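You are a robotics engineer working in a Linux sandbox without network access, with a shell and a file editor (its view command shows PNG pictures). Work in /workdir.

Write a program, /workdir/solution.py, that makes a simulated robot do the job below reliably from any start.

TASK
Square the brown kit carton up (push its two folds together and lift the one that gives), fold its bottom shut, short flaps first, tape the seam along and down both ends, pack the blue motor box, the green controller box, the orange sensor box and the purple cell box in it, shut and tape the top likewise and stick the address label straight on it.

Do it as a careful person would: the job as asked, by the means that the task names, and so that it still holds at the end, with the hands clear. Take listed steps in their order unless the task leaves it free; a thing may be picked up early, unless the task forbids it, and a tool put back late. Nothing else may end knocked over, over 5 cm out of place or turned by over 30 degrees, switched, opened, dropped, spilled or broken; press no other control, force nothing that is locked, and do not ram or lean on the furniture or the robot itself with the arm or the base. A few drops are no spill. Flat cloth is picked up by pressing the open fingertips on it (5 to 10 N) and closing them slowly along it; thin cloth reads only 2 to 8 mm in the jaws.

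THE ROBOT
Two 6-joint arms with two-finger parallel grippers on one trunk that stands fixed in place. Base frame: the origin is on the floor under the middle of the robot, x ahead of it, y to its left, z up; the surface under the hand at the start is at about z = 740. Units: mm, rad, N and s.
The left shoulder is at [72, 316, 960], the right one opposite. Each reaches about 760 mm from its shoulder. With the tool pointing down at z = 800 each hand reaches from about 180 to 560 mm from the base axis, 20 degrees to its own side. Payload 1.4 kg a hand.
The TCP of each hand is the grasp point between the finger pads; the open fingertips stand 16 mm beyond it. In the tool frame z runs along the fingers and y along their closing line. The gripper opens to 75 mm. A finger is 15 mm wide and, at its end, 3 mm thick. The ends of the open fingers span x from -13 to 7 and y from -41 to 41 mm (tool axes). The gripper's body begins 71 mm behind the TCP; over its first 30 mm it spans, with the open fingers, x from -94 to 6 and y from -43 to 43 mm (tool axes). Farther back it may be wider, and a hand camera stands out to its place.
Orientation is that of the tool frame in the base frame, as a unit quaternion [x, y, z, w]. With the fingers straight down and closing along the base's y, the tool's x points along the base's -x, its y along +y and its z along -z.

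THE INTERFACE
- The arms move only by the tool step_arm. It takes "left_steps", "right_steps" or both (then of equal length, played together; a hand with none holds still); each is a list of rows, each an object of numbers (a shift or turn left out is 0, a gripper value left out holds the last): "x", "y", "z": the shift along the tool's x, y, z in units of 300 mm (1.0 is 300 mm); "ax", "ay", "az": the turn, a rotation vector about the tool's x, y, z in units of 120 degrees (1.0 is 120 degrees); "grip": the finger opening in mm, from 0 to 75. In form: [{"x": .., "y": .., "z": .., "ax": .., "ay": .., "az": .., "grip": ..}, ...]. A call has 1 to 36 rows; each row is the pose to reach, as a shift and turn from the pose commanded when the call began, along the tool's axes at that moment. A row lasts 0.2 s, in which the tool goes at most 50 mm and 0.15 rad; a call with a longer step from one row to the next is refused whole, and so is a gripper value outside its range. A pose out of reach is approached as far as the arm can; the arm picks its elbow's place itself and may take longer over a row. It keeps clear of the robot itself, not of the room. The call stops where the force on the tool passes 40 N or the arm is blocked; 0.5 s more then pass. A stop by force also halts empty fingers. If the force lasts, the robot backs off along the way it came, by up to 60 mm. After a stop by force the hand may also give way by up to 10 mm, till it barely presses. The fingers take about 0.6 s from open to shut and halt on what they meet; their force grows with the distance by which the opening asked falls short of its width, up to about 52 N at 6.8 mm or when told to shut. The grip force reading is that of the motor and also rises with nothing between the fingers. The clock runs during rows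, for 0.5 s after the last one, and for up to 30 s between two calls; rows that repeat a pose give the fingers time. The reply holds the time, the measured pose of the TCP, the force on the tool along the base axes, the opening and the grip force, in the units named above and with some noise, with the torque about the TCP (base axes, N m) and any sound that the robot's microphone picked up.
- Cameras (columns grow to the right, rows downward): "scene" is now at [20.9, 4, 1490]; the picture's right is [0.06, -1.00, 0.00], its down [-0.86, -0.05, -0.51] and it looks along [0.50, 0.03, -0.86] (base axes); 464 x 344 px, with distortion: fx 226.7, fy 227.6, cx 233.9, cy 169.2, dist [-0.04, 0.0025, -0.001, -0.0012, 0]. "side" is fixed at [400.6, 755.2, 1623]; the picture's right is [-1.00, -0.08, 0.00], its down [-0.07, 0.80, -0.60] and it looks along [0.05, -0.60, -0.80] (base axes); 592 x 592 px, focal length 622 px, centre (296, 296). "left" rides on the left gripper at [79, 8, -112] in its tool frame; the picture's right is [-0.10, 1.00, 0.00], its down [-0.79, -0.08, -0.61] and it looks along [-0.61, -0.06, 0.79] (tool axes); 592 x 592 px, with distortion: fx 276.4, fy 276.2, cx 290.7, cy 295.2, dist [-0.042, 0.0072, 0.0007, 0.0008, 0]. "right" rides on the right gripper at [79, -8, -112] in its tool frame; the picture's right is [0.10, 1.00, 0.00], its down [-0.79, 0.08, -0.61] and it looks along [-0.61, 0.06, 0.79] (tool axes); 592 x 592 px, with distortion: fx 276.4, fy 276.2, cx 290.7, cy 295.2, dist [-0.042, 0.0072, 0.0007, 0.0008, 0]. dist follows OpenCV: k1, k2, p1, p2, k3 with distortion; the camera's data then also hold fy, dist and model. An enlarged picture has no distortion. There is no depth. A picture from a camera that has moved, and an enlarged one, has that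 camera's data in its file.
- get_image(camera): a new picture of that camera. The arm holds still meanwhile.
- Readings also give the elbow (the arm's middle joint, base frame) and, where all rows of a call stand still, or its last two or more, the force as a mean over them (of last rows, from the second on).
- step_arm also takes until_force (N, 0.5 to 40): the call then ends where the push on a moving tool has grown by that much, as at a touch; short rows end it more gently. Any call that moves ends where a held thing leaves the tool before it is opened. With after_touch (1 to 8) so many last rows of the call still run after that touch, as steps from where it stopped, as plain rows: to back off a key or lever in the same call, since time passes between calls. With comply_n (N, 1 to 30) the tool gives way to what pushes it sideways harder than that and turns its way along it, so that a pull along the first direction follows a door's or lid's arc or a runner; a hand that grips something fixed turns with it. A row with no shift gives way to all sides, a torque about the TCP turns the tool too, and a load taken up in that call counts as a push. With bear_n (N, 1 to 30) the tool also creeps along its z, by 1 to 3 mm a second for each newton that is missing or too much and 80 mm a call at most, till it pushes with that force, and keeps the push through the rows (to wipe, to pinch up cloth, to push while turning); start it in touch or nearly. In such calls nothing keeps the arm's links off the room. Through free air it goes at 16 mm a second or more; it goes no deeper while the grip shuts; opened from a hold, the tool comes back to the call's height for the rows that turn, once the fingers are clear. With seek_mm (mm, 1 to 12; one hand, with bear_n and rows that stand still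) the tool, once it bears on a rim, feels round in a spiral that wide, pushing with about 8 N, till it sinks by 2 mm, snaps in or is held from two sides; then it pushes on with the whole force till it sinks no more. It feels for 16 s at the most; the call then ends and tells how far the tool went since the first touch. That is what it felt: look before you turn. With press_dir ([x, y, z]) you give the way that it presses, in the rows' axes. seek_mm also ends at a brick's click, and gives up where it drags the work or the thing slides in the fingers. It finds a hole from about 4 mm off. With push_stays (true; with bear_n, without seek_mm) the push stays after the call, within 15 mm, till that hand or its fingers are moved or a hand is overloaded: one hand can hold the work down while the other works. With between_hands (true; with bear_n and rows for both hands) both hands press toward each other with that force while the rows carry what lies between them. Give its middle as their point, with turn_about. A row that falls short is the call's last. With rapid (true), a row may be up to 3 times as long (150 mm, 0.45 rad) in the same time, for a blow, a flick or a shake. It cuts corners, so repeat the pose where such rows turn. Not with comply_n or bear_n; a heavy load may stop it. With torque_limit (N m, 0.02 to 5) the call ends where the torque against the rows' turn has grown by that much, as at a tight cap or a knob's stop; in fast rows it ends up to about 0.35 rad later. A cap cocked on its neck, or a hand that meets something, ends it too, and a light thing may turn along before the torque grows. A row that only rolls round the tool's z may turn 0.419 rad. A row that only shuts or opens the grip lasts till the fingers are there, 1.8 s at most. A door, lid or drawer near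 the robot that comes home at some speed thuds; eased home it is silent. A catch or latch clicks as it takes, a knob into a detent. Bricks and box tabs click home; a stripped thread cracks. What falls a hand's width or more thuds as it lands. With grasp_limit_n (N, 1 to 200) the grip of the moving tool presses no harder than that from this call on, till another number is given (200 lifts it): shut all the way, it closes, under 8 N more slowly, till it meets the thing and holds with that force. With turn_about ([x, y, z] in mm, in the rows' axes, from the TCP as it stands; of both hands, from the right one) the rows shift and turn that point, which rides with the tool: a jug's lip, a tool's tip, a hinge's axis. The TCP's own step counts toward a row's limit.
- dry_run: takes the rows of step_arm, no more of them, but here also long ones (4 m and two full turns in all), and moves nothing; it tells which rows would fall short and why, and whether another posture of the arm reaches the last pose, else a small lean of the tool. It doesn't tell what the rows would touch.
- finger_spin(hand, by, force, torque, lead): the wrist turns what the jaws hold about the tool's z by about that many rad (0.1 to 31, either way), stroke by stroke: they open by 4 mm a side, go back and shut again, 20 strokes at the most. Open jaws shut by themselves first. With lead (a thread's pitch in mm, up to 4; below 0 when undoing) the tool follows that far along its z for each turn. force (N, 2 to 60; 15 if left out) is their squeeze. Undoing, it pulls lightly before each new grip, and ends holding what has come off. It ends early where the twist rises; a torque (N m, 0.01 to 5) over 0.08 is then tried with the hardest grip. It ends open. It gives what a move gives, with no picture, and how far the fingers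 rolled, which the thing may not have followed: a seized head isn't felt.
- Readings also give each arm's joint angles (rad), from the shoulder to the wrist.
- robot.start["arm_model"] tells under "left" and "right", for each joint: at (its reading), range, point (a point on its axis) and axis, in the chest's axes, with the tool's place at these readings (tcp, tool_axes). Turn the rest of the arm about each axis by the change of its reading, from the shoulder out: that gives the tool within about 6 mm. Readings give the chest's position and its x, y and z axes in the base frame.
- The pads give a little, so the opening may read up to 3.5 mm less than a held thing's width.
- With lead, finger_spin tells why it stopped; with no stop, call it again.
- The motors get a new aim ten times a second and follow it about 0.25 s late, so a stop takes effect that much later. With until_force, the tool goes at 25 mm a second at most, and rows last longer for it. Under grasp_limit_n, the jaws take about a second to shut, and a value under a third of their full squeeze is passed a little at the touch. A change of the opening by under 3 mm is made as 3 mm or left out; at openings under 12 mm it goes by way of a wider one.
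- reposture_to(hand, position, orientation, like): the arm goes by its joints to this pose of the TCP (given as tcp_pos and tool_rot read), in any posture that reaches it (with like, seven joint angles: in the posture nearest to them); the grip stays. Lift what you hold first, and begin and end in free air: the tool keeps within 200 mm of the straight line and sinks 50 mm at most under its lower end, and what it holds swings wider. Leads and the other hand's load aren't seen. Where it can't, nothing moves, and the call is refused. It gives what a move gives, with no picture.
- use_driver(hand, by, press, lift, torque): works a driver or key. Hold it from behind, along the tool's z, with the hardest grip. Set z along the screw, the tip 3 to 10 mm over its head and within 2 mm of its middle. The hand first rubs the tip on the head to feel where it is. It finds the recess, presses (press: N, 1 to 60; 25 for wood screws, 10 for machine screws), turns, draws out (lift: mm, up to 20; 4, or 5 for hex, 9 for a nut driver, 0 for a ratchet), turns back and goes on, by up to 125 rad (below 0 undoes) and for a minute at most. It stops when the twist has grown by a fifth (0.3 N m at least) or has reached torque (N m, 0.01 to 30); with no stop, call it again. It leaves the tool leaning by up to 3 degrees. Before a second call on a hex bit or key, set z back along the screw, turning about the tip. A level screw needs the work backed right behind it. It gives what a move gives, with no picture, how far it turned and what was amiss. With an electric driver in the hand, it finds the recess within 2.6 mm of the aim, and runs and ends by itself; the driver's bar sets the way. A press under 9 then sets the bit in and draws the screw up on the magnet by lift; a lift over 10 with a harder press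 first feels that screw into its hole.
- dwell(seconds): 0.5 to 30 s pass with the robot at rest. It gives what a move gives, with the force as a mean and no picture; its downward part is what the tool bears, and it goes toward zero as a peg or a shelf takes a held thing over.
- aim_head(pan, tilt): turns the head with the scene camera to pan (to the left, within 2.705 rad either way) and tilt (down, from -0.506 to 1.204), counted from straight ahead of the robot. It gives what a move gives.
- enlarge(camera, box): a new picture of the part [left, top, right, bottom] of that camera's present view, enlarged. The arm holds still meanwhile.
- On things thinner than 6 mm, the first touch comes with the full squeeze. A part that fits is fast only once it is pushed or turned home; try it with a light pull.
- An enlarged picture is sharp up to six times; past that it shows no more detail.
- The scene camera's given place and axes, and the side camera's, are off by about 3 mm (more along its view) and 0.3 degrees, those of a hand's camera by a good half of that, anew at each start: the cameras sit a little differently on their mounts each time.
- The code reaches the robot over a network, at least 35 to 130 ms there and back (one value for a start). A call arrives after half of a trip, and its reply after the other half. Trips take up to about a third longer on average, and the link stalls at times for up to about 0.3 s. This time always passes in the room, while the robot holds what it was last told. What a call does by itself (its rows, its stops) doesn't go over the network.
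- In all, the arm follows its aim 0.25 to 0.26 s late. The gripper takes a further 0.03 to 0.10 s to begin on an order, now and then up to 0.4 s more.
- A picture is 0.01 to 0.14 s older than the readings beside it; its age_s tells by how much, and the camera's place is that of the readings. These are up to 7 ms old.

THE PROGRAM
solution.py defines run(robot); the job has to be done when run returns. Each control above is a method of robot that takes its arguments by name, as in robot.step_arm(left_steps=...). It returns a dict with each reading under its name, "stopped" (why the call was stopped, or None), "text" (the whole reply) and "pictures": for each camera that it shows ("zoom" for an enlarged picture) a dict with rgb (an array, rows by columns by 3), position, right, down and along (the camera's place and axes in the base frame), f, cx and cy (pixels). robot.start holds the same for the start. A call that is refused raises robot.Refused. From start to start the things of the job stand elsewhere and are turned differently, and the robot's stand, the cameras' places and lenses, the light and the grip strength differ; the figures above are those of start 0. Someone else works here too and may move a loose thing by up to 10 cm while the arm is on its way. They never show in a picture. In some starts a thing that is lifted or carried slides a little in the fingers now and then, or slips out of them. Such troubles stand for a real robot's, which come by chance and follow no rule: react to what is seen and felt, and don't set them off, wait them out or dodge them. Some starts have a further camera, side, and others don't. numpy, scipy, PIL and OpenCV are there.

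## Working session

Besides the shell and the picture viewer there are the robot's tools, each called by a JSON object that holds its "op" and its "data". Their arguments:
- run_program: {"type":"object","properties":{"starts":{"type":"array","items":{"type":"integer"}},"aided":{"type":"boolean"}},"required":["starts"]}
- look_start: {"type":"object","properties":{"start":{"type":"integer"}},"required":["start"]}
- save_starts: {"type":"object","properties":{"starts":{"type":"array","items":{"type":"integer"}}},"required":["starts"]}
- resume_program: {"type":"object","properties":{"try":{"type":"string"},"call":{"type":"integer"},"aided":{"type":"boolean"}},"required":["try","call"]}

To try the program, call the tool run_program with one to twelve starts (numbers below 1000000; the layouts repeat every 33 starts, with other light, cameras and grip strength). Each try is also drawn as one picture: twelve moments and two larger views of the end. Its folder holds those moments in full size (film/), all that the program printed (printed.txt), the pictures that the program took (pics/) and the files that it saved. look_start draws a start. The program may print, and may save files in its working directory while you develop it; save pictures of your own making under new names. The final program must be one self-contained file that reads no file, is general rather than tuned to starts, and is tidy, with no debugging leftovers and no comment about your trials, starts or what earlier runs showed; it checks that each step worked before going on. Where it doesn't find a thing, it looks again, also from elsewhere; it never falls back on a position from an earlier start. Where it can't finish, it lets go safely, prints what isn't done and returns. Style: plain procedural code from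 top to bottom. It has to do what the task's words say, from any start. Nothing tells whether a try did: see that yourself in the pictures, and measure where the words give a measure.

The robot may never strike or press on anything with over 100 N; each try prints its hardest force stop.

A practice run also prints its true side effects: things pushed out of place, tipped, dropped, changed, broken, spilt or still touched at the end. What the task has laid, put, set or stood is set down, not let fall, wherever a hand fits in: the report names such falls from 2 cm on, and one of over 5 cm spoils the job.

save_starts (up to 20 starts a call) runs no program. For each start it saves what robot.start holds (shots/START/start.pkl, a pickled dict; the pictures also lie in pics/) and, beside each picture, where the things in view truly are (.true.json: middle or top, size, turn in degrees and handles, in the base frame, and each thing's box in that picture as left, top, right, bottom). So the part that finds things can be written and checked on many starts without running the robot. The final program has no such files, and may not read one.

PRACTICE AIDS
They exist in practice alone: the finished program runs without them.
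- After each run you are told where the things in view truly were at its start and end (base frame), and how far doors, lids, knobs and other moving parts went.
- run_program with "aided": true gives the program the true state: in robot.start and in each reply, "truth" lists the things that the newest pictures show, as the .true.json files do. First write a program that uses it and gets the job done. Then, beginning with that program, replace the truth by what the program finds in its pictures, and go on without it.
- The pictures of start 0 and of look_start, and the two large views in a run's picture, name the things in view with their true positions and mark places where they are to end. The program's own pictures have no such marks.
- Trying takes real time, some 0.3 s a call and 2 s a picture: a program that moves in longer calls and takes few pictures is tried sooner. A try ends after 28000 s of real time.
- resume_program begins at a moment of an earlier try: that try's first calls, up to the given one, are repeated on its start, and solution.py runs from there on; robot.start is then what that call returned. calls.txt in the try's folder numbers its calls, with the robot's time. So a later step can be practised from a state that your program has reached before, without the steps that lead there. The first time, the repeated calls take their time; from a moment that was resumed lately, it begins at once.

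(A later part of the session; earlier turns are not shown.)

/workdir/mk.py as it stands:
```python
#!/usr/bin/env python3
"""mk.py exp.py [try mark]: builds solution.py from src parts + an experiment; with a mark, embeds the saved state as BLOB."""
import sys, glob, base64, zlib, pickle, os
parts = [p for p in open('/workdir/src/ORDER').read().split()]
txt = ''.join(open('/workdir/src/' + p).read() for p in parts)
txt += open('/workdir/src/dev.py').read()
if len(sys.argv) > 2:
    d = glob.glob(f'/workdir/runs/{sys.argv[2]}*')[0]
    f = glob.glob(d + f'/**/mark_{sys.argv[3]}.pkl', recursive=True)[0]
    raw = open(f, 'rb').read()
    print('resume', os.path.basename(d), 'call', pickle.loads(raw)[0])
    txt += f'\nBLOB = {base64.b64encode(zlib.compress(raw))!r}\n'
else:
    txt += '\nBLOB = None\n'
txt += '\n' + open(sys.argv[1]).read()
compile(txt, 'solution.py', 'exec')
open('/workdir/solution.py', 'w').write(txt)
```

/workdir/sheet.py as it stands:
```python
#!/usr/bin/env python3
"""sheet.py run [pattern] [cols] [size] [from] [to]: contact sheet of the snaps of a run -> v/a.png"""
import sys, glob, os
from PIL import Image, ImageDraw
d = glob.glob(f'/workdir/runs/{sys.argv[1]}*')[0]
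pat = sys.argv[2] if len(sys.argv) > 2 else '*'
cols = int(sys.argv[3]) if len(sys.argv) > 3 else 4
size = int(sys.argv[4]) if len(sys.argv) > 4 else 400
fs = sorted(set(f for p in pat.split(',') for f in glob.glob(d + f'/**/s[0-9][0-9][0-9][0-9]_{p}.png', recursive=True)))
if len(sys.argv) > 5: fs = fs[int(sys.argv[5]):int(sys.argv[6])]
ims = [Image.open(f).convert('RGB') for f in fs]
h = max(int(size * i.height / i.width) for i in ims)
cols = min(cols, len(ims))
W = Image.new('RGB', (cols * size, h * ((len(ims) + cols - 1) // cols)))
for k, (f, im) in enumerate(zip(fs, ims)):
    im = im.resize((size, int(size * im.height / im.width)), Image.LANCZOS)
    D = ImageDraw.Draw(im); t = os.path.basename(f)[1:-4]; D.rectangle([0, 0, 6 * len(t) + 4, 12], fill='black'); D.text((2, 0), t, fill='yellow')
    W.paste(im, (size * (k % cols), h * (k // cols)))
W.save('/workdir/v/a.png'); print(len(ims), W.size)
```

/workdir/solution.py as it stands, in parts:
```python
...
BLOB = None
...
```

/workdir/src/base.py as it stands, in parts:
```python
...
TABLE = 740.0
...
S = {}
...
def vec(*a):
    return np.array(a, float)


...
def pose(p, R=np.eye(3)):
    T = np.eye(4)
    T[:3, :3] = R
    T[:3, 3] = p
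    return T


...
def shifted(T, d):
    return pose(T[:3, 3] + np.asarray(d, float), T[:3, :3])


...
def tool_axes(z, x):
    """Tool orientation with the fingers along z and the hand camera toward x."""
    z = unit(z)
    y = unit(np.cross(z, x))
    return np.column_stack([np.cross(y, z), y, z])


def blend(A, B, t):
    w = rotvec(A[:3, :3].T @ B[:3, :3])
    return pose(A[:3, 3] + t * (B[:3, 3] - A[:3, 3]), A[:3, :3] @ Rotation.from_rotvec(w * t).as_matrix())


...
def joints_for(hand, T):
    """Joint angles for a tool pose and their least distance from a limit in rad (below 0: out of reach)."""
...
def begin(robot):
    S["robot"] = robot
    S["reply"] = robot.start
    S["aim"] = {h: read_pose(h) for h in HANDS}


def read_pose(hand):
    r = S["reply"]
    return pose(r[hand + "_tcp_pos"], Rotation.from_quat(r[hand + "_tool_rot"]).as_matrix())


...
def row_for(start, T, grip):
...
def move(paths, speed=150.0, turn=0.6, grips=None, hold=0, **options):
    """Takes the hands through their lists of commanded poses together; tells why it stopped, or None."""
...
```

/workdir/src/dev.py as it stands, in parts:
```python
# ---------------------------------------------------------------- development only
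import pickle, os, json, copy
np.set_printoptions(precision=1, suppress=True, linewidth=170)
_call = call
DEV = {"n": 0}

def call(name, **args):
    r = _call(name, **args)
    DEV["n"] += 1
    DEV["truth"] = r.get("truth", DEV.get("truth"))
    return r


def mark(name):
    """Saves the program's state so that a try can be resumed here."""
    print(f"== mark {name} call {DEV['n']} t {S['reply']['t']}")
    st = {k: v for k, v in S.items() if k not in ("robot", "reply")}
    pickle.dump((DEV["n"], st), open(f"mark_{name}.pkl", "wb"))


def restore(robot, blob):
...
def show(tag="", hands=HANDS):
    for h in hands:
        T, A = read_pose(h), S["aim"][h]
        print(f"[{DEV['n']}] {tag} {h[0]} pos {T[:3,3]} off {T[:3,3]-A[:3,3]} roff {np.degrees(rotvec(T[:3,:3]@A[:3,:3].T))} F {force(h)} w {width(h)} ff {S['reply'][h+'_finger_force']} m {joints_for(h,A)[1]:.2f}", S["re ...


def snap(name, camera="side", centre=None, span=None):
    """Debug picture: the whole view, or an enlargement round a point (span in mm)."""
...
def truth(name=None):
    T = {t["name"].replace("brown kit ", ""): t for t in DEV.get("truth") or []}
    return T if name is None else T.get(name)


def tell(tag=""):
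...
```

View /workdir/v/a.png

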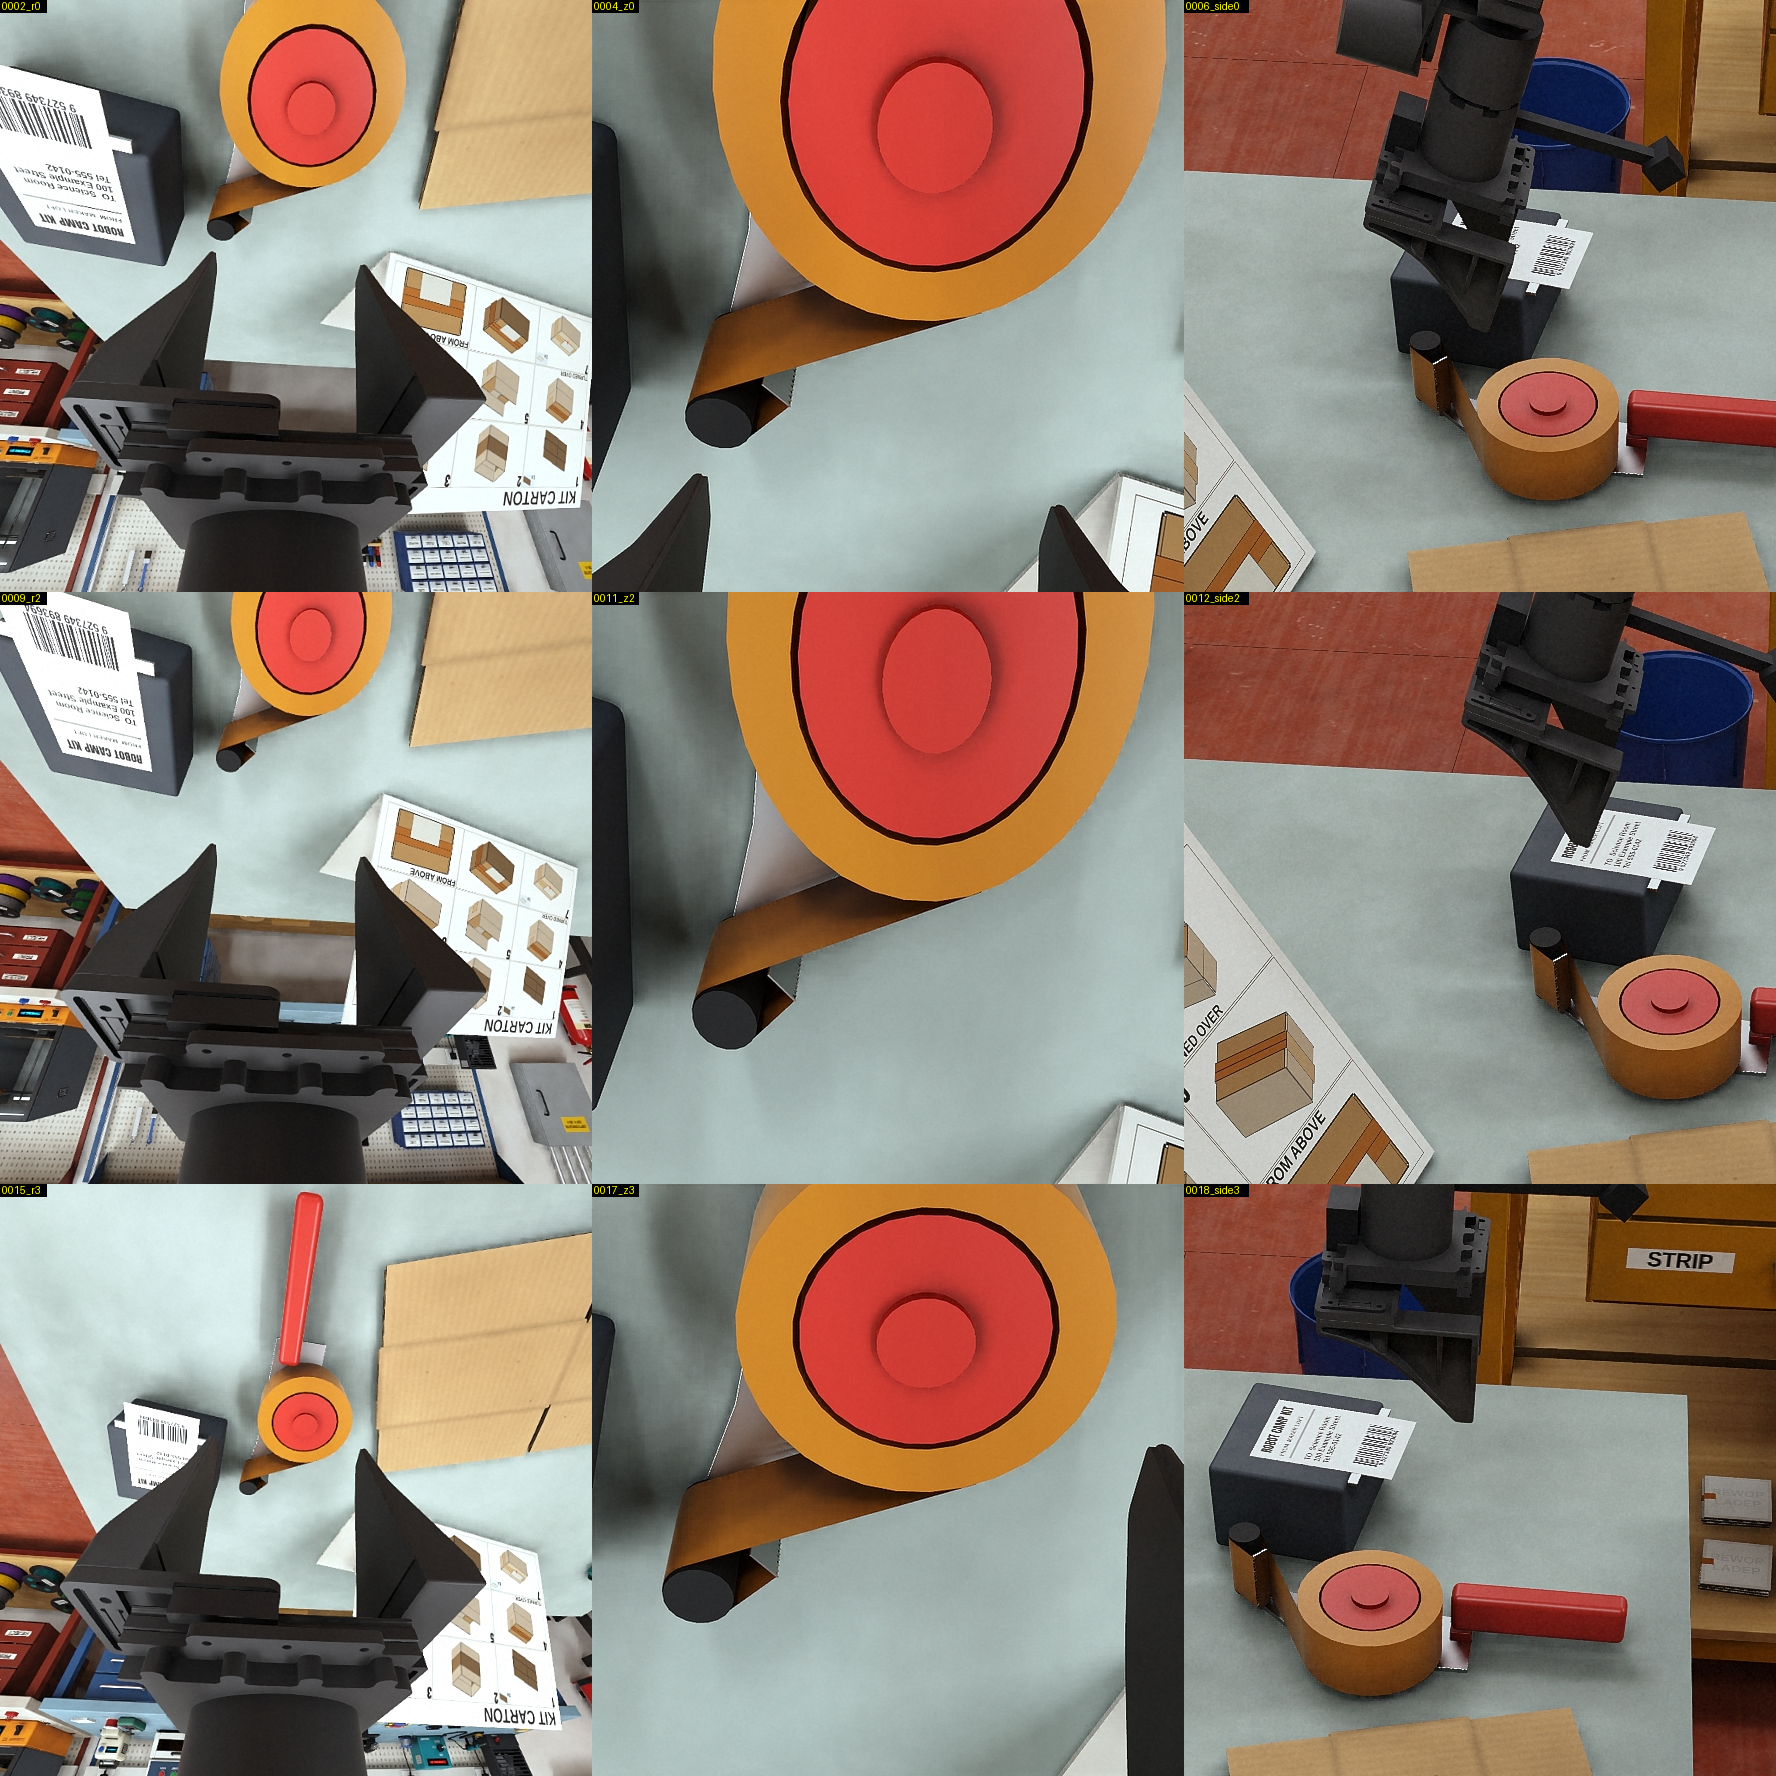

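```bash
cd /workdir; python3 - <<'E'
s=open('src/dev.py').read()
s=s.replace('''    DEV["truth"] = r.get("truth", DEV.get("truth"))
''','''    DEV["truth"] = r.get("truth", DEV.get("truth"))
    with open("log.txt", "a") as f:
        a = {k: (len(v) if k.endswith("steps") else v) for k, v in args.items()}
        keep = [l for l in r["text"].split("\\n") if not l.startswith(("chest", "head", "left_elbow", "right_elbow"))]
        f.write(f"#{DEV['n']} {name} {a} real {time.time()-DEV['t0']:.1f} stopped={r.get('stopped')} | " + " | ".join(keep) + "\\n")
''').replace('import pickle, os, json, copy','import pickle, os, json, copy, time').replace('DEV = {"n": 0}','DEV = {"n": 0, "t0": time.time()}')
open('src/dev.py','w').write(s)
E
cat > exp/e1.py <<'E'
def run(robot):
    begin(robot)
    T0=pose((560,-240,960), tool_axes((0.3,0,-1),(-1,0,0)))
    move({'right':T0}); show('a',['right'])
    T = pose((640,-200,860), tool_axes((0.6,0,-1),(-1,0,0)))
    rows=[row_for(T0, blend(T0,shifted(T,[0,0,60]),k/4),None) for k in range(1,5)]
    print(call('dry_run', right_steps=rows)['text'])
    print([joints_for('right', blend(T0,shifted(T,[0,0,60]),k/4)) for k in range(1,5)])
    move({'right': [shifted(T,[0,0,60]),T]}, hold=2); show('b',['right'])
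    print(S['reply']['text'])
    S['aim']['right']=read_pose('right')
    # touch tests on the table
    T = pose((380,-380,800), tool_axes((0,0,-1),(-1,0,0)))
    move({'right':[shifted(T,[0,0,150]),T]}, grips={'right':0}); show('c',['right'])
    r=move({'right':shifted(T,[0,0,-70])}, speed=25, until_force=5); print(S['reply']['text']); show('touch',['right'])
    call('dwell',seconds=1); show('dw',['right'])
    move({'right':shifted(S['aim']['right'],[0,0,30])}); show('up',['right'])
    for k in range(8):
        move({'right':shifted(S['aim']['right'],[0,0,-6])},hold=2); show('dn',['right'])
    move({'right':shifted(S['aim']['right'],[0,0,50])},hold=2); show('up',['right'])
    snap('g','right'); snap('side','side',S['aim']['right'][:3,3]+vec(0,0,50),300)
    # repeatability over the work space
    for p in [(300,-380,850),(450,-300,850),(450,-50,850),(300,-50,850),(300,-380,850)]:
        move({'right':pose(p,T[:3,:3])},hold=2); show('free',['right'])
E
./mk.py exp/e1.py
```

```text
(no output)
```

{"op": "run_program", "data": {"starts": [0], "aided": true}}

```text
start 0: the program ran to its end; ended at 35 s after 24 calls; force stops 0; side effects: none; picture: runs/005_start0/film.png
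truly, at the start (base frame, mm): brown kit carton middle [423.0, 109.0, 742.0], turned -75.0 degrees; blue motor box middle [461.0, 458.0, 762.0], turned -86.0 degrees; brown kit carton inside top [380.0, 98.0, 818.0], turned -75.0 degrees; green controller box middle [460.0, 358.0, 759.0], turned -93.0 degrees; orange sensor box middle [353.0, 456.0, 760.0], turned -95.0 degrees; purple cell box middle [353.0, 356.0, 759.0], turned -84.0 degrees; address label middle [563.0, -391.0, 815.0], turned -100.0 degrees; brown kit carton back bottom flap middle [375.0, -59.0, 751.0], turned to 0.0 degrees (shut 90.0, open 0.0); brown kit carton front bottom flap middle [337.0, 86.0, 742.0], turned to 0.0 degrees (shut 90.0, open 0.0); brown kit carton left bottom flap middle [332.0, 121.0, 748.0], turned to 0.0 degrees (shut 90.0, open 0.0); brown kit carton back wall middle [461.0, -36.0, 751.0], turned to 178.0 degrees (shut 90.0, open 0.0); brown kit carton left wall middle [414.0, 143.0, 748.0], turned to 2.0 degrees (shut 90.0, open 0.0); brown kit carton back top flap middle [547.0, -14.0, 751.0], turned to 0.0 degrees (shut 90.0, open 0.0); brown kit carton front top flap middle [509.0, 131.0, 742.0], turned to 0.0 degrees (shut 90.0, open 0.0); order board middle [404.0, 407.0, 744.0], turned -89.0 degrees; brown kit carton left top flap middle [496.0, 164.0, 748.0], turned to 0.0 degrees (shut 90.0, open 0.0)
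truly, at the end (base frame, mm): brown kit carton middle [423.0, 109.0, 742.0], turned -75.0 degrees; blue motor box middle [461.0, 458.0, 762.0], turned -86.0 degrees; brown kit carton inside top [380.0, 98.0, 818.0], turned -75.0 degrees; green controller box middle [460.0, 358.0, 759.0], turned -93.0 degrees; orange sensor box middle [353.0, 456.0, 760.0], turned -95.0 degrees; purple cell box middle [353.0, 356.0, 759.0], turned -84.0 degrees; address label middle [563.0, -391.0, 815.0], turned -100.0 degrees; red tape gun middle [482.0, -240.0, 769.0], turned -2.0 degrees; label feeder middle [589.0, -395.0, 777.0], turned -100.0 degrees; brown kit carton right bottom flap middle [388.0, -92.0, 744.0], turned to -0.0 degrees (shut 90.0, open 0.0); brown kit carton back bottom flap middle [375.0, -59.0, 751.0], turned to 0.0 degrees (shut 90.0, open 0.0); order board middle [404.0, 407.0, 744.0], turned -89.0 degrees; brown kit carton right wall middle [470.0, -70.0, 744.0], turned to 2.0 degrees (shut 90.0, open 0.0); brown kit carton back wall middle [461.0, -36.0, 751.0], turned to 178.0 degrees (shut 90.0, open 0.0); brown kit carton right top flap middle [552.0, -49.0, 744.0], turned to -0.0 degrees (shut 90.0, open 0.0)
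truly, parts that move: brown kit carton back bottom flap turns from 90 (shut) to 0 (open) degrees: 0 at the start, 0 to 0 on the way, 0 at the end; brown kit carton front bottom flap turns from 90 (shut) to 0 (open) degrees: 0 at the start, 0 to 0 on the way, 0 at the end; brown kit carton left bottom flap turns from 90 (shut) to 0 (open) degrees: 0 at the start, 0 to 0 on the way, 0 at the end; brown kit carton back wall turns from 90 (shut) to 0 (open) degrees: 178 at the start, 178 to 178 on the way, 178 at the end; brown kit carton left wall turns from 90 (shut) to 0 (open) degrees: 2 at the start, 2 to 2 on the way, 2 at the end; brown kit carton back top flap turns from 90 (shut) to 0 (open) degrees: 0 at the start, 0 to 0 on the way, 0 at the end; brown kit carton front top flap turns from 90 (shut) to 0 (open) degrees: 0 at the start, 0 to 0 on the way, 0 at the end; brown kit carton left top flap turns from 90 (shut) to 0 (open) degrees: 0 at the start, 0 to 0 on the way, 0 at the end
the tool's z of: [2.269, -1.92]
chest position: [0.1, -0.1, 959.9]
chest axes: [[1.0, 0.0, 0.0], [0.0, 1.0, 0.0], [0.0, 0.0, 1.0]]
head pan, tilt: [0.059, 1.04]
stopped in row 12 (right hand): the force on the tool changed by as much as was asked; the commanded pose now lies on the row's line, as far along as the tool got
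[5] touch r pos [ 380.7 -381.1  755.8] off [0. 0. 0.] roff [0. 0. 0.] F [ 2.  -0.2  2.5] w 0.0 ff 36.5 m 0.95 stopped in row 12 (right hand): the force on the tool changed by as much as was asked; the commanded pose now lies on the row's line, as far along as the tool got
[6] dw r pos [ 381.  -380.5  756. ] off [0.3 0.6 0.2] roff [ 0.1 -0.1  0.1] F [ 1.2 -0.3  0.9] w 0.0 ff 36.2 m 0.95 
[7] up r pos [ 378.4 -380.8  782.7] off [-2.3  0.3 -3.1] roff [0.2 0.1 0. ] F [ 0.7  0.6 -1.8] w 0.0 ff 36.1 m 0.85 
[8] dn r pos [ 381.3 -381.   781.5] off [0.6 0.1 1.7] roff [-0.  -0.6  0. ] F [-0.4 -0.9  1.4] w 0.0 ff 36.4 m 0.87 
[9] dn r pos [ 380.9 -380.8  774.4] off [0.2 0.3 0.6] roff [-0.  -0.3  0.1] F [0.2 0.3 0.3] w 0.0 ff 36.4 m 0.89 
[10] dn r pos [ 381.4 -381.5  769.5] off [ 0.7 -0.4  1.7] roff [-0.  -0.5  0. ] F [-0.7 -0.1  1.5] w 0.0 ff 36.5 m 0.91 
[11] dn r pos [ 381.2 -381.2  762. ] off [ 0.5 -0.1  0.2] roff [-0.  -0.3  0. ] F [ 0.1 -1.2 -0.3] w 0.0 ff 37.0 m 0.93 
[12] dn r pos [ 381.4 -381.1  757.5] off [0.7 0.  1.7] roff [-0.  -0.5  0.1] F [ 0.3 -0.9  1.3] w 0.0 ff 36.7 m 0.95 
[13] dn r pos [ 381.6 -381.1  755.6] off [0.9 0.  5.8] roff [-0.  -0.3  0.1] F [-1.2  0.2  5.3] w 0.0 ff 36.4 m 0.97 
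[14] dn r pos [ 381.5 -381.3  755.4] off [ 0.8 -0.2 11.6] roff [-0.  -0.3  0. ] F [-2.2  1.5  7.7] w 0.0 ff 36.2 m 0.99 
[15] dn r pos [ 381.6 -380.6  755.1] off [ 0.9  0.5 17.3] roff [-0.  -0.3  0.1] F [-2.7  0.6 10.6] w 0.0 ff 37.1 m 1.00 
[16] up r pos [ 379.4 -379.4  784.8] off [-1.3  1.7 -3. ] roff [0.1 0.2 0.1] F [-0.6 -1.2 -0.3] w 0.0 ff 36.7 m 0.85 
[20] free r pos [ 301.9 -379.   848.2] off [ 1.9  1.  -1.8] roff [0.  0.  0.2] F [ 2.1 -0.3 -0.5] w 0.0 ff 36.2 m 0.73 
[21] free r pos [ 450.4 -300.6  851.1] off [ 0.4 -0.6  1.1] roff [ 0.2 -0.3  0.3] F [-2.1  1.   0.3] w 0.0 ff 36.4 m 0.49 
[22] free r pos [448.  -47.6 849.1] off [-2.   2.4 -0.9] roff [0.7 0.1 0.3] F [-3.5 -2.4 -0.7] w 0.0 ff 36.3 m 0.12 
[23] free r pos [297.9 -47.5 848.7] off [-2.1  2.5 -1.3] roff [0.2 0.8 0.5] F [ 1.   1.9 -0.1] w 0.0 ff 36.3 m 0.62 
[24] free r pos [ 298.7 -377.8  848. ] off [-1.3  2.2 -2. ] roff [-0.3  0.   0.1] F [-0.3  0.7 -0.5] w 0.0 ff 36.5 m 0.73
```

```bash
cd /workdir; head -40 runs/005_start0/printed.txt | cut -c1-600 | grep -v "^left\|^chest"; tail -1 runs/005_start0/log.txt | cut -c1-100;  ./sheet.py 005 '*' 2 592
```

```text
[1] a r pos [ 557.5 -239.7  961.7] off [-2.5  0.3  1.7] roff [-0.1  0.  -0.4] F [-1.1 -0.3 -0.6] w 75.1 ff 0.1 m -0.01 
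right hand would fall short: row 3 (row 3: the arm can't take that pose from this posture; short by 14.0 mm and 0.035 rad; no clear posture reaches the last pose from here; it does with the tool turned by [0.157, -0.192, 0.087] rad about the base axes)
[(array([0.1, 1.1, 0.2, 1.4, 1.6, 0.1]), -0.007745107204024559), (array([0.2, 1.1, 0.2, 1.4, 1.6, 0.1]), -0.009507863953947435), (array([0.2, 1.2, 0.2, 1.3, 1.6, 0.2]), -0.013856887993495094), (array([0.2, 1.2, 0.2, 1.2, 1.7, 0.2]), -0.021659187980833394)]
[3] b r pos [ 568.5 -236.6  954.1] off [-71.5 -36.6  94.1] roff [ 0.  12.7 -0.1] F [ 1.8 -0.5 -0.6] w 75.1 ff 0.0 m 0.10 
t: 4.0
right_tcp_pos: [568.5, -236.6, 954.1]
right_tool_rot: [0.001, 0.987, 0.0, 0.159]
right_wrist_force: [1.8, -0.5, -0.6]
right_torque: [0.0, 0.0, -0.01]
right_width: 75.1
right_finger_force: 0.0
right_joint angles: [0.126, 1.061, 0.0, 0.311, 1.452, 1.611, 0.122]
right_elbow: [307.9, -268.0, 1089.0]
right hand out of reach, approached as far as the arm can: row 1 (row 1: joint 4 at its end (1 is at the shoulder); short by 14.0 mm and 0.035 rad)
right joints allow a turn about the tool's z of: [0.0, -0.349]
head pan, tilt: [0.059, 1.04]
[4] c r pos [ 379.1 -380.2  800.6] off [-0.9 -0.2  0.6] roff [ 0.  -0.6 -0.1] F [-1.   0.5  1.3] w 0.0 ff 36.7 m 0.80 
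t: 10.1
right_tcp_pos: [380.7, -381.1, 755.8]
right_tool_rot: [0.002, 1.0, -0.001, 0.003]
right_wrist_force: [2.0, -0.2, 2.5]
right_torque: [-0.02, 0.06, -0.02]
#24 step_arm {'right_steps': 13} real 107.7 stopped=None | t: 35.5 | left_tcp_pos: [183.1, 528.7, 99
2 (1184, 592)
```

View /workdir/v/a.png

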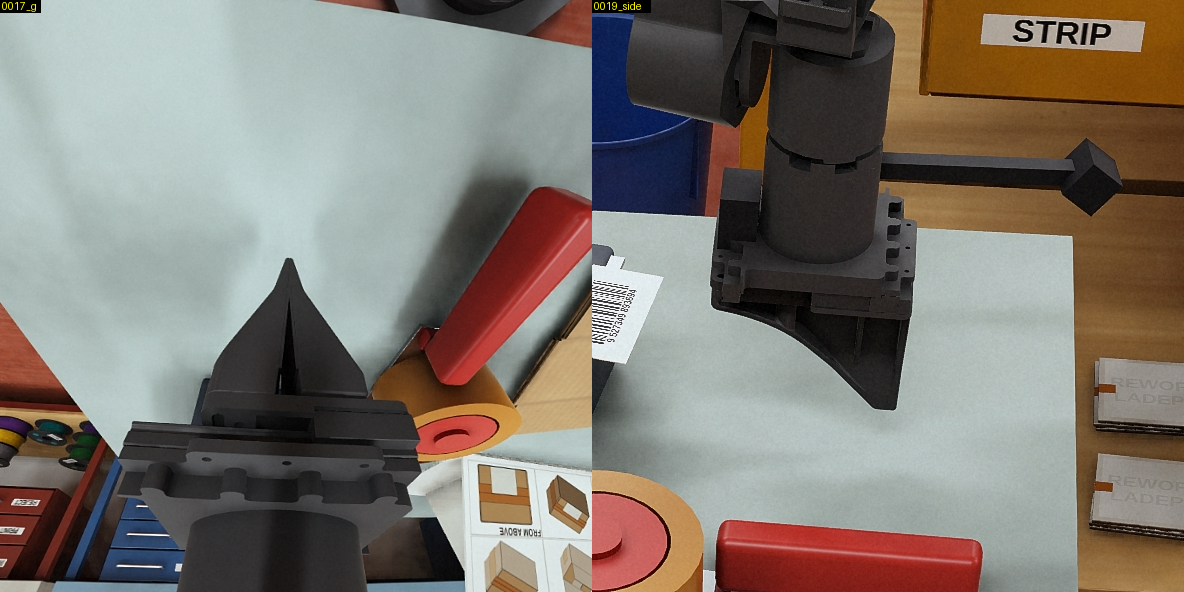

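```bash
cd /workdir; cat >> src/base.py <<'E'


TIP = vec(-3.0, 0.0, 16.0)


def tip_pose(point, R, tip=TIP):
    return pose(np.asarray(point, float) - R @ tip, R)
E
cat > exp/e2.py <<'E'
def lean(u, w, inward, forward):
    z = math.tan(math.radians(inward))*u + math.tan(math.radians(forward))*w - Z
    return tool_axes(z, -w)
def run(robot):
    begin(robot)
    DEV['truth']=robot.start['truth']
    c=truth('carton'); o=vec(*c['centre'][:2],TABLE); a=math.radians(c['yaw']); u=vec(math.cos(a),math.sin(a),0); w=np.cross(Z,u)
    S.update(o=o,u=u,w=w)
    L=tip_pose(o-125*u, lean(u,w,25,15)); R=tip_pose(o+275*u, lean(u,w,-10,15))
    print(joints_for('left',L),joints_for('right',R))
    move({'left':[shifted(L,[0,0,120]),shifted(L,[0,0,20])],'right':[shifted(R,[0,0,120]),shifted(R,[0,0,20])]},grips={'left':0,'right':0})
    move({'left':shifted(L,[0,0,-3]),'right':shifted(R,[0,0,0])},speed=60); show('down')
    snap('down','side',o+75*u,500); tell()
    mark('down')
    L=shifted(L,17*u-3*Z)
    for d in (262,250,240):
        R=tip_pose(o+d*u+1*Z, lean(u,w,-10,15))
        move({'left':L,'right':R},speed=40); show('push'); tell()
    for th,pre,tilt in ((5,20,12),(10,20,15),(20,15,25),(35,12,35),(50,8,40),(70,5,40),(90,0,40)):
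        t=math.radians(th)
        R=tip_pose(o+(110+152*math.cos(t)-pre)*u+(150*math.sin(t)-th*0.25)*Z, lean(u,w,-tilt,15))
        move({'right':R},speed=60); show(f'th{th}'); 
        if th in (10,35,90): snap(f'th{th}','side',o+75*u+50*Z,500)
        tell()
    mark('sq')
    move({'right':shifted(R,60*u)},speed=60); tell('rel'); call('dwell',seconds=2); snap('rel','side',o+75*u+50*Z,500); tell('rel')
E
./mk.py exp/e2.py
```

```text
(no output)
```

{"op": "run_program", "data": {"starts": [12], "aided": true}}

```text
start 12: the program ran to its end; ended at 22 s after 20 calls; force stops 0; side effects: kit carton is still touched; picture: runs/006_start12/film.png
truly, at the start (base frame, mm): brown kit carton middle [479.0, 34.0, 742.0], turned -90.0 degrees; blue motor box middle [431.0, 501.0, 762.0], turned -42.0 degrees; brown kit carton inside top [435.0, 34.0, 818.0], turned -90.0 degrees; green controller box middle [499.0, 429.0, 759.0], turned -49.0 degrees; orange sensor box middle [354.0, 425.0, 760.0], turned -51.0 degrees; purple cell box middle [424.0, 353.0, 759.0], turned -40.0 degrees; address label middle [529.0, -450.0, 815.0], turned -90.0 degrees; red tape gun middle [476.0, -295.0, 769.0], turned 0.0 degrees; order board middle [425.0, 425.0, 744.0], turned -45.0 degrees; label feeder middle [555.0, -450.0, 777.0], turned -90.0 degrees; brown kit carton right bottom flap middle [394.0, -151.0, 744.0], turned to -0.0 degrees (shut 90.0, open 0.0); brown kit carton back bottom flap middle [390.0, -116.0, 751.0], turned to 0.0 degrees (shut 90.0, open 0.0); brown kit carton right wall middle [479.0, -151.0, 744.0], turned to 2.0 degrees (shut 90.0, open 0.0); brown kit carton back wall middle [479.0, -116.0, 751.0], turned to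 178.0 degrees (shut 90.0, open 0.0); brown kit carton back top flap middle [568.0, -116.0, 751.0], turned to 0.0 degrees (shut 90.0, open 0.0)
truly, at the end (base frame, mm): brown kit carton middle [479.0, 41.0, 742.0], turned -90.0 degrees; blue motor box middle [431.0, 501.0, 762.0], turned -42.0 degrees; brown kit carton inside top [434.0, 41.0, 818.0], turned -90.0 degrees; green controller box middle [499.0, 429.0, 759.0], turned -49.0 degrees; orange sensor box middle [354.0, 425.0, 760.0], turned -51.0 degrees; purple cell box middle [424.0, 353.0, 759.0], turned -40.0 degrees; address label middle [529.0, -450.0, 815.0], turned -90.0 degrees; brown kit carton left wall middle [479.0, 76.0, 748.0], turned to 2.0 degrees (shut 90.0, open 0.0); brown kit carton left bottom flap middle [394.0, 77.0, 748.0], turned to 0.0 degrees (shut 90.0, open 0.0); brown kit carton left top flap middle [564.0, 75.0, 748.0], turned to 0.0 degrees (shut 90.0, open 0.0); brown kit carton back wall middle [478.0, -109.0, 751.0], turned to 178.0 degrees (shut 90.0, open 0.0); brown kit carton front bottom flap middle [390.0, 41.0, 742.0], turned to 0.0 degrees (shut 90.0, open 0.0); brown kit carton front top flap middle [568.0, 40.0, 742.0], turned to 0.0 degrees (shut 90.0, open 0.0); brown kit carton back bottom flap middle [389.0, -108.0, 751.0], turned to 0.0 degrees (shut 90.0, open 0.0); brown kit carton back top flap middle [567.0, -110.0, 751.0], turned to 0.0 degrees (shut 90.0, open 0.0); red tape gun middle [483.0, -308.0, 769.0], turned -8.0 degrees
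truly, parts that move: brown kit carton right bottom flap turns from 90 (shut) to 0 (open) degrees: -0 at the start, -0 to -0 on the way, -0 at the end; brown kit carton back bottom flap turns from 90 (shut) to 0 (open) degrees: 0 at the start, 0 to 0 on the way, 0 at the end; brown kit carton right wall turns from 90 (shut) to 0 (open) degrees: 2 at the start, 2 to 2 on the way, 2 at the end; brown kit carton back wall turns from 90 (shut) to 0 (open) degrees: 178 at the start, 178 to 178 on the way, 178 at the end; brown kit carton back top flap turns from 90 (shut) to 0 (open) degrees: 0 at the start, 0 to 0 on the way, 0 at the end; brown kit carton left wall turns from 90 (shut) to 0 (open) degrees: 2 at the start, 2 to 2 on the way, 2 at the end; brown kit carton left bottom flap turns from 90 (shut) to 0 (open) degrees: 0 at the start, 0 to 0 on the way, 0 at the end; brown kit carton left top flap turns from 90 (shut) to 0 (open) degrees: 0 at the start, 0 to 0 on the way, 0 at the end
 [-1.1  6.1  5.2] w 0.0 ff 38.0 m 0.91 
[8] th5 r pos [ 469.7 -214.1  760.8] off [-2.3 -3.6 -5.4] roff [-1.2  0.3 -0.2] F [ 0.6 -1.8 -0.6] w 0.0 ff 37.5 m 0.92 
[8]  carton ([480.0, 52.0, 742.0], -91.0, 0) bbf=0 bw=178 fbf=0 lbf=0 ltf=0 lw=2 rbf=-0 rw=2
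[9] th10 l pos [473.7 163.3 756.1] off [ 1.4 15.   5.7] roff [0.9 0.2 1.3] F [-1.9  6.   5.9] w 0.0 ff 37.7 m 0.91 
[9] th10 r pos [ 471.  -209.9  773.2] off [-1.1 -0.4 -4.6] roff [-0.2  0.1  0.2] F [-2.4  0.3 -1.3] w 0.0 ff 38.5 m 0.92 
[10]  carton ([480.0, 52.0, 742.0], -91.0, 0) bbf=0 bw=178 fbf=0 lbf=0 ltf=0 lw=2 rbf=-0 rw=2
[11] th20 l pos [473.7 163.3 756.1] off [ 1.4 15.   5.7] roff [0.9 0.3 1.1] F [-1.4  6.3  6.4] w 0.0 ff 37.4 m 0.91 
[11] th20 r pos [ 471.6 -211.6  795. ] off [-0.7 -1.5 -4.8] roff [-0.4  0.4 -0.3] F [-0.5  0.5 -1.4] w 0.0 ff 37.5 m 0.90 
[11]  carton ([480.0, 52.0, 742.0], -91.0, 0) bbf=0 bw=178 fbf=0 lbf=0 ltf=0 lw=2 rbf=-0 rw=2
[12] th35 l pos [473.7 163.3 756.1] off [ 1.4 15.   5.7] roff [1.  0.3 1.2] F [-0.9  4.9  5.4] w 0.0 ff 37.4 m 0.91 
[12] th35 r pos [ 472.3 -197.3  825.8] off [-0.3 -0.2 -3.8] roff [-0.4  0.4  0.1] F [-1.2 -0.1 -1.4] w 0.0 ff 37.4 m 0.85 
[13]  carton ([480.0, 52.0, 742.0], -91.0, 0) bbf=0 bw=178 fbf=0 lbf=0 ltf=0 lw=2 rbf=-0 rw=2
[14] th50 l pos [473.7 163.2 756.1] off [ 1.4 14.9  5.7] roff [1.  0.3 1.2] F [-1.1  5.7  4.5] w 0.0 ff 37.8 m 0.91 
[14] th50 r pos [ 473.3 -176.8  848.9] off [ 0.5 -1.4 -5.1] roff [-0.6  0.3 -0.1] F [ 2.8  0.  -1.6] w 0.0 ff 37.6 m 0.82 
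[14]  carton ([480.0, 52.0, 742.0], -91.0, 0) bbf=0 bw=178 fbf=0 ftf=0 lbf=0 ltf=0 lw=2 rbf=-0 rw=2
[15] th70 l pos [473.7 163.2 756.1] off [ 1.4 14.9  5.7] roff [1.  0.3 1.2] F [-0.7  5.2  5. ] w 0.0 ff 37.5 m 0.91 
[15] th70 r pos [ 471.9 -134.9  871.6] off [-0.9 -2.2 -3.4] roff [ 0.   0.9 -0.1] F [-3.5  0.1 -0.2] w 0.0 ff 37.3 m 0.79 
[15]  carton ([480.0, 52.0, 742.0], -91.0, 0) bbf=0 bw=178 fbf=0 ftf=0 lbf=0 ltf=0 lw=2 rbf=-0 rw=2
[16] th90 l pos [473.7 163.2 756.1] off [ 1.4 14.9  5.7] roff [1.  0.3 1.2] F [-1.5  4.7  4.1] w 0.0 ff 37.7 m 0.91 
[16] th90 r pos [471.3 -88.1 878.4] off [-1.5 -2.4 -0.6] roff [0.1 0.3 0.1] F [-1.3 -0.3 -0.3] w 0.0 ff 37.7 m 0.76 
[17]  carton ([480.0, 52.0, 742.0], -91.0, 0) bbf=0 bw=178 fbf=0 ftf=0 lbf=0 ltf=0 lw=2 rbf=-0 rw=2
== mark sq call 17 t 17.6
[18] rel carton ([480.0, 52.0, 742.0], -91.0, 0) bbf=0 bw=178 fbf=0 ftf=0 lbf=0 ltf=0 lw=2 rbf=-0 rw=2
[20] rel carton ([479.0, 41.0, 742.0], -90.0, 0) bbf=0 bw=178 fbf=0 ftf=0 lbf=0 ltf=0 lw=2 rbf=-0 rw=2
```

```bash
cd /workdir; head -20 runs/006_start12/printed.txt; tail -1 runs/006*/log.txt | cut -c1-70; ./sheet.py 006 '*' 3 500 0 3
```

```text
(array([0.1, 0.8, 1.7, 0.3, 1.2, 0.3]), 0.9249495684917887) (array([0.1, 0.7, 1.8, 0.4, 1.4, 0.1]), 0.9431271033749147)
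[2] down l pos [473.6 165.5 755.7] off [1.3 0.2 5.3] roff [-0.  -0.2 -0. ] F [-1.2  1.8  3.8] w 0.0 ff 37.5 m 0.93 
[2] down r pos [ 479.  -238.2  762.7] off [7.  5.4 8.2] roff [ 2.  -1.9  0.2] F [1.2 0.1 0.2] w 0.0 ff 38.1 m 0.94 
[4]  carton ([479.0, 34.0, 742.0], -90.0, 0) bbf=0 btf=0 bw=178 lbf=0 ltf=0 lw=2 rbf=-0 rw=2
== mark down call 4 t 5.6
[5] push l pos [473.7 163.4 756. ] off [ 1.4 15.1  5.6] roff [0.8 0.3 1.2] F [-1.3  5.3  4.9] w 0.0 ff 37.6 m 0.91 
[5] push r pos [ 474.5 -232.8  758.2] off [ 2.5 -2.2  2.7] roff [ 0.3 -0.8 -0. ] F [-2.5 -0.5  1.7] w 0.0 ff 37.5 m 0.94 
[5]  carton ([479.0, 34.0, 742.0], -90.0, 0) bbf=0 btf=0 bw=178 lbf=0 ltf=0 lw=2 rbf=-0 rw=2
[6] push l pos [473.6 163.4 756.1] off [ 1.3 15.1  5.7] roff [0.8 0.3 1.2] F [-1.   5.7  4.7] w 0.0 ff 37.2 m 0.91 
[6] push r pos [ 473.1 -222.6  756.9] off [ 1.1 -4.   1.4] roff [-0.2 -0.2 -0.1] F [-0.2 -1.1  0.4] w 0.0 ff 37.4 m 0.93 
[6]  carton ([480.0, 41.0, 742.0], -90.0, 0) bbf=0 btf=0 bw=178 lbf=0 ltf=0 lw=2 rbf=-0 rw=2
[7] push l pos [473.7 163.4 756.1] off [ 1.4 15.1  5.7] roff [0.8 0.3 1.2] F [-1.2  5.8  5.2] w 0.0 ff 37.8 m 0.91 
[7] push r pos [ 472.2 -213.5  756.4] off [ 0.2 -4.9  0.9] roff [-0.2 -0.1 -0. ] F [-1.4 -0.8 -0.1] w 0.0 ff 37.7 m 0.92 
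[7]  carton ([480.0, 51.0, 742.0], -91.0, 0) bbf=0 bw=178 fbf=0 lbf=0 ltf=0 lw=2 rbf=-0 rw=2
[8] th5 l pos [473.7 163.3 756.1] off [ 1.4 15.   5.7] roff [0.9 0.2 1.3] F [-1.1  6.1  5.2] w 0.0 ff 38.0 m 0.91 
[8] th5 r pos [ 469.7 -214.1  760.8] off [-2.3 -3.6 -5.4] roff [-1.2  0.3 -0.2] F [ 0.6 -1.8 -0.6] w 0.0 ff 37.5 m 0.92 
[8]  carton ([480.0, 52.0, 742.0], -91.0, 0) bbf=0 bw=178 fbf=0 lbf=0 ltf=0 lw=2 rbf=-0 rw=2
[9] th10 l pos [473.7 163.3 756.1] off [ 1.4 15.   5.7] roff [0.9 0.2 1.3] F [-1.9  6.   5.9] w 0.0 ff 37.7 m 0.91 
[9] th10 r pos [ 471.  -209.9  773.2] off [-1.1 -0.4 -4.6] roff [-0.2  0.1  0.2] F [-2.4  0.3 -1.3] w 0.0 ff 38.5 m 0.92 
[10]  carton ([480.0, 52.0, 742.0], -91.0, 0) bbf=0 bw=178 fbf=0 lbf=0 ltf=0 lw=2 rbf=-0 rw=2
#20 enlarge {'camera': 'side', 'box': [90, 159, 320, 389]} real 116.4 
3 (1500, 500)
```

View /workdir/v/a.png

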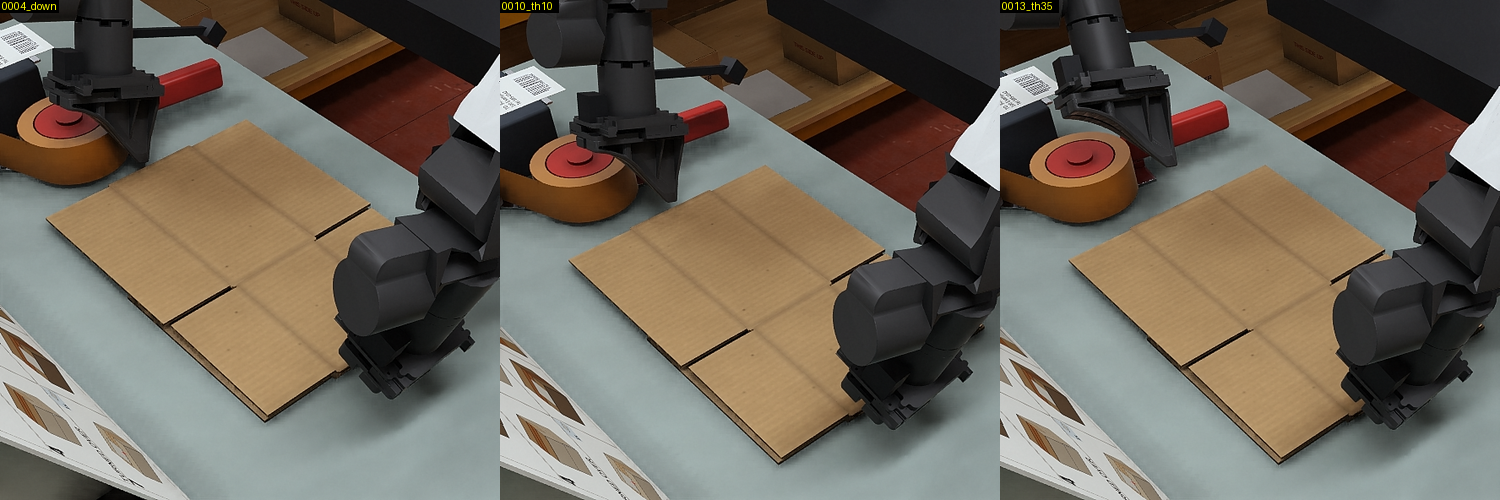

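```bash
cd /workdir; cat > tm.py <<'E'
import re,sys,glob
d=glob.glob(f'/workdir/runs/{sys.argv[1]}*')[0]
pr=pt=0; agg={}
for l in open(d+'/log.txt'):
    m=re.match(r'#(\d+) (\w+) .*? real ([\d.]+) ',l); t=re.search(r'\| t: ([\d.]+)',l)
    r=float(m[3]); t=float(t[1]) if t else pt
    a=agg.setdefault(m[2],[0,0,0]); a[0]+=1; a[1]+=r-pr; a[2]+=(t-pt if pt else 0); pr,pt=r,t
print({k:[round(x,1) for x in v] for k,v in agg.items()})
E
python3 tm.py 006; python3 tm.py 005
cat > exp/e2b.py <<'E'
def lean(u, w, inward, forward):
    z = math.tan(math.radians(inward))*u + math.tan(math.radians(forward))*w - Z
    return tool_axes(z, -w)
def run(robot):
    restore(robot,BLOB)
    o,u,w=S['o'],S['u'],S['w']
    for d in (245,230,220,210,200):
        R=tip_pose(o+d*u+1*Z, lean(u,w,-15,15))
        move({'right':R},speed=40); show('push'); tell()
    mark('pushed')
    for th,pre,tilt in ((3,60,15),(7,55,20),(12,50,25),(20,40,30),(35,35,35),(50,32,40),(70,30,40),(90,25,40)):
        t=math.radians(th)
        R=tip_pose(o+(110+152*math.cos(t)-pre)*u+(150*math.sin(t)-th*0.25)*Z, lean(u,w,-tilt,15))
        move({'right':R},speed=60); show(f'th{th}',['right']); 
        if th in (12,35,90): snap(f'th{th}','side',o+75*u+50*Z,500)
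        tell()
    mark('sq')
    move({'right':shifted(R,60*u)},speed=60); tell('rel'); call('dwell',seconds=2); snap('rel','side',o+75*u+50*Z,500); tell('rel')
E
./mk.py exp/e2b.py 006 down
```

```text
{'step_arm': [13, 87.4, 14.9], 'get_image': [1, 3.4, 0.0], 'enlarge': [5, 12.4, 0.0], 'dwell': [1, 13.2, 2.6]}
{'step_arm': [19, 96.6, 30.8], 'dry_run': [1, 0.3, 0.0], 'dwell': [1, 4.7, 1.5], 'get_image': [2, 4.1, 0.0], 'enlarge': [1, 2.0, 0.0]}
resume 006_start12 call 4
```

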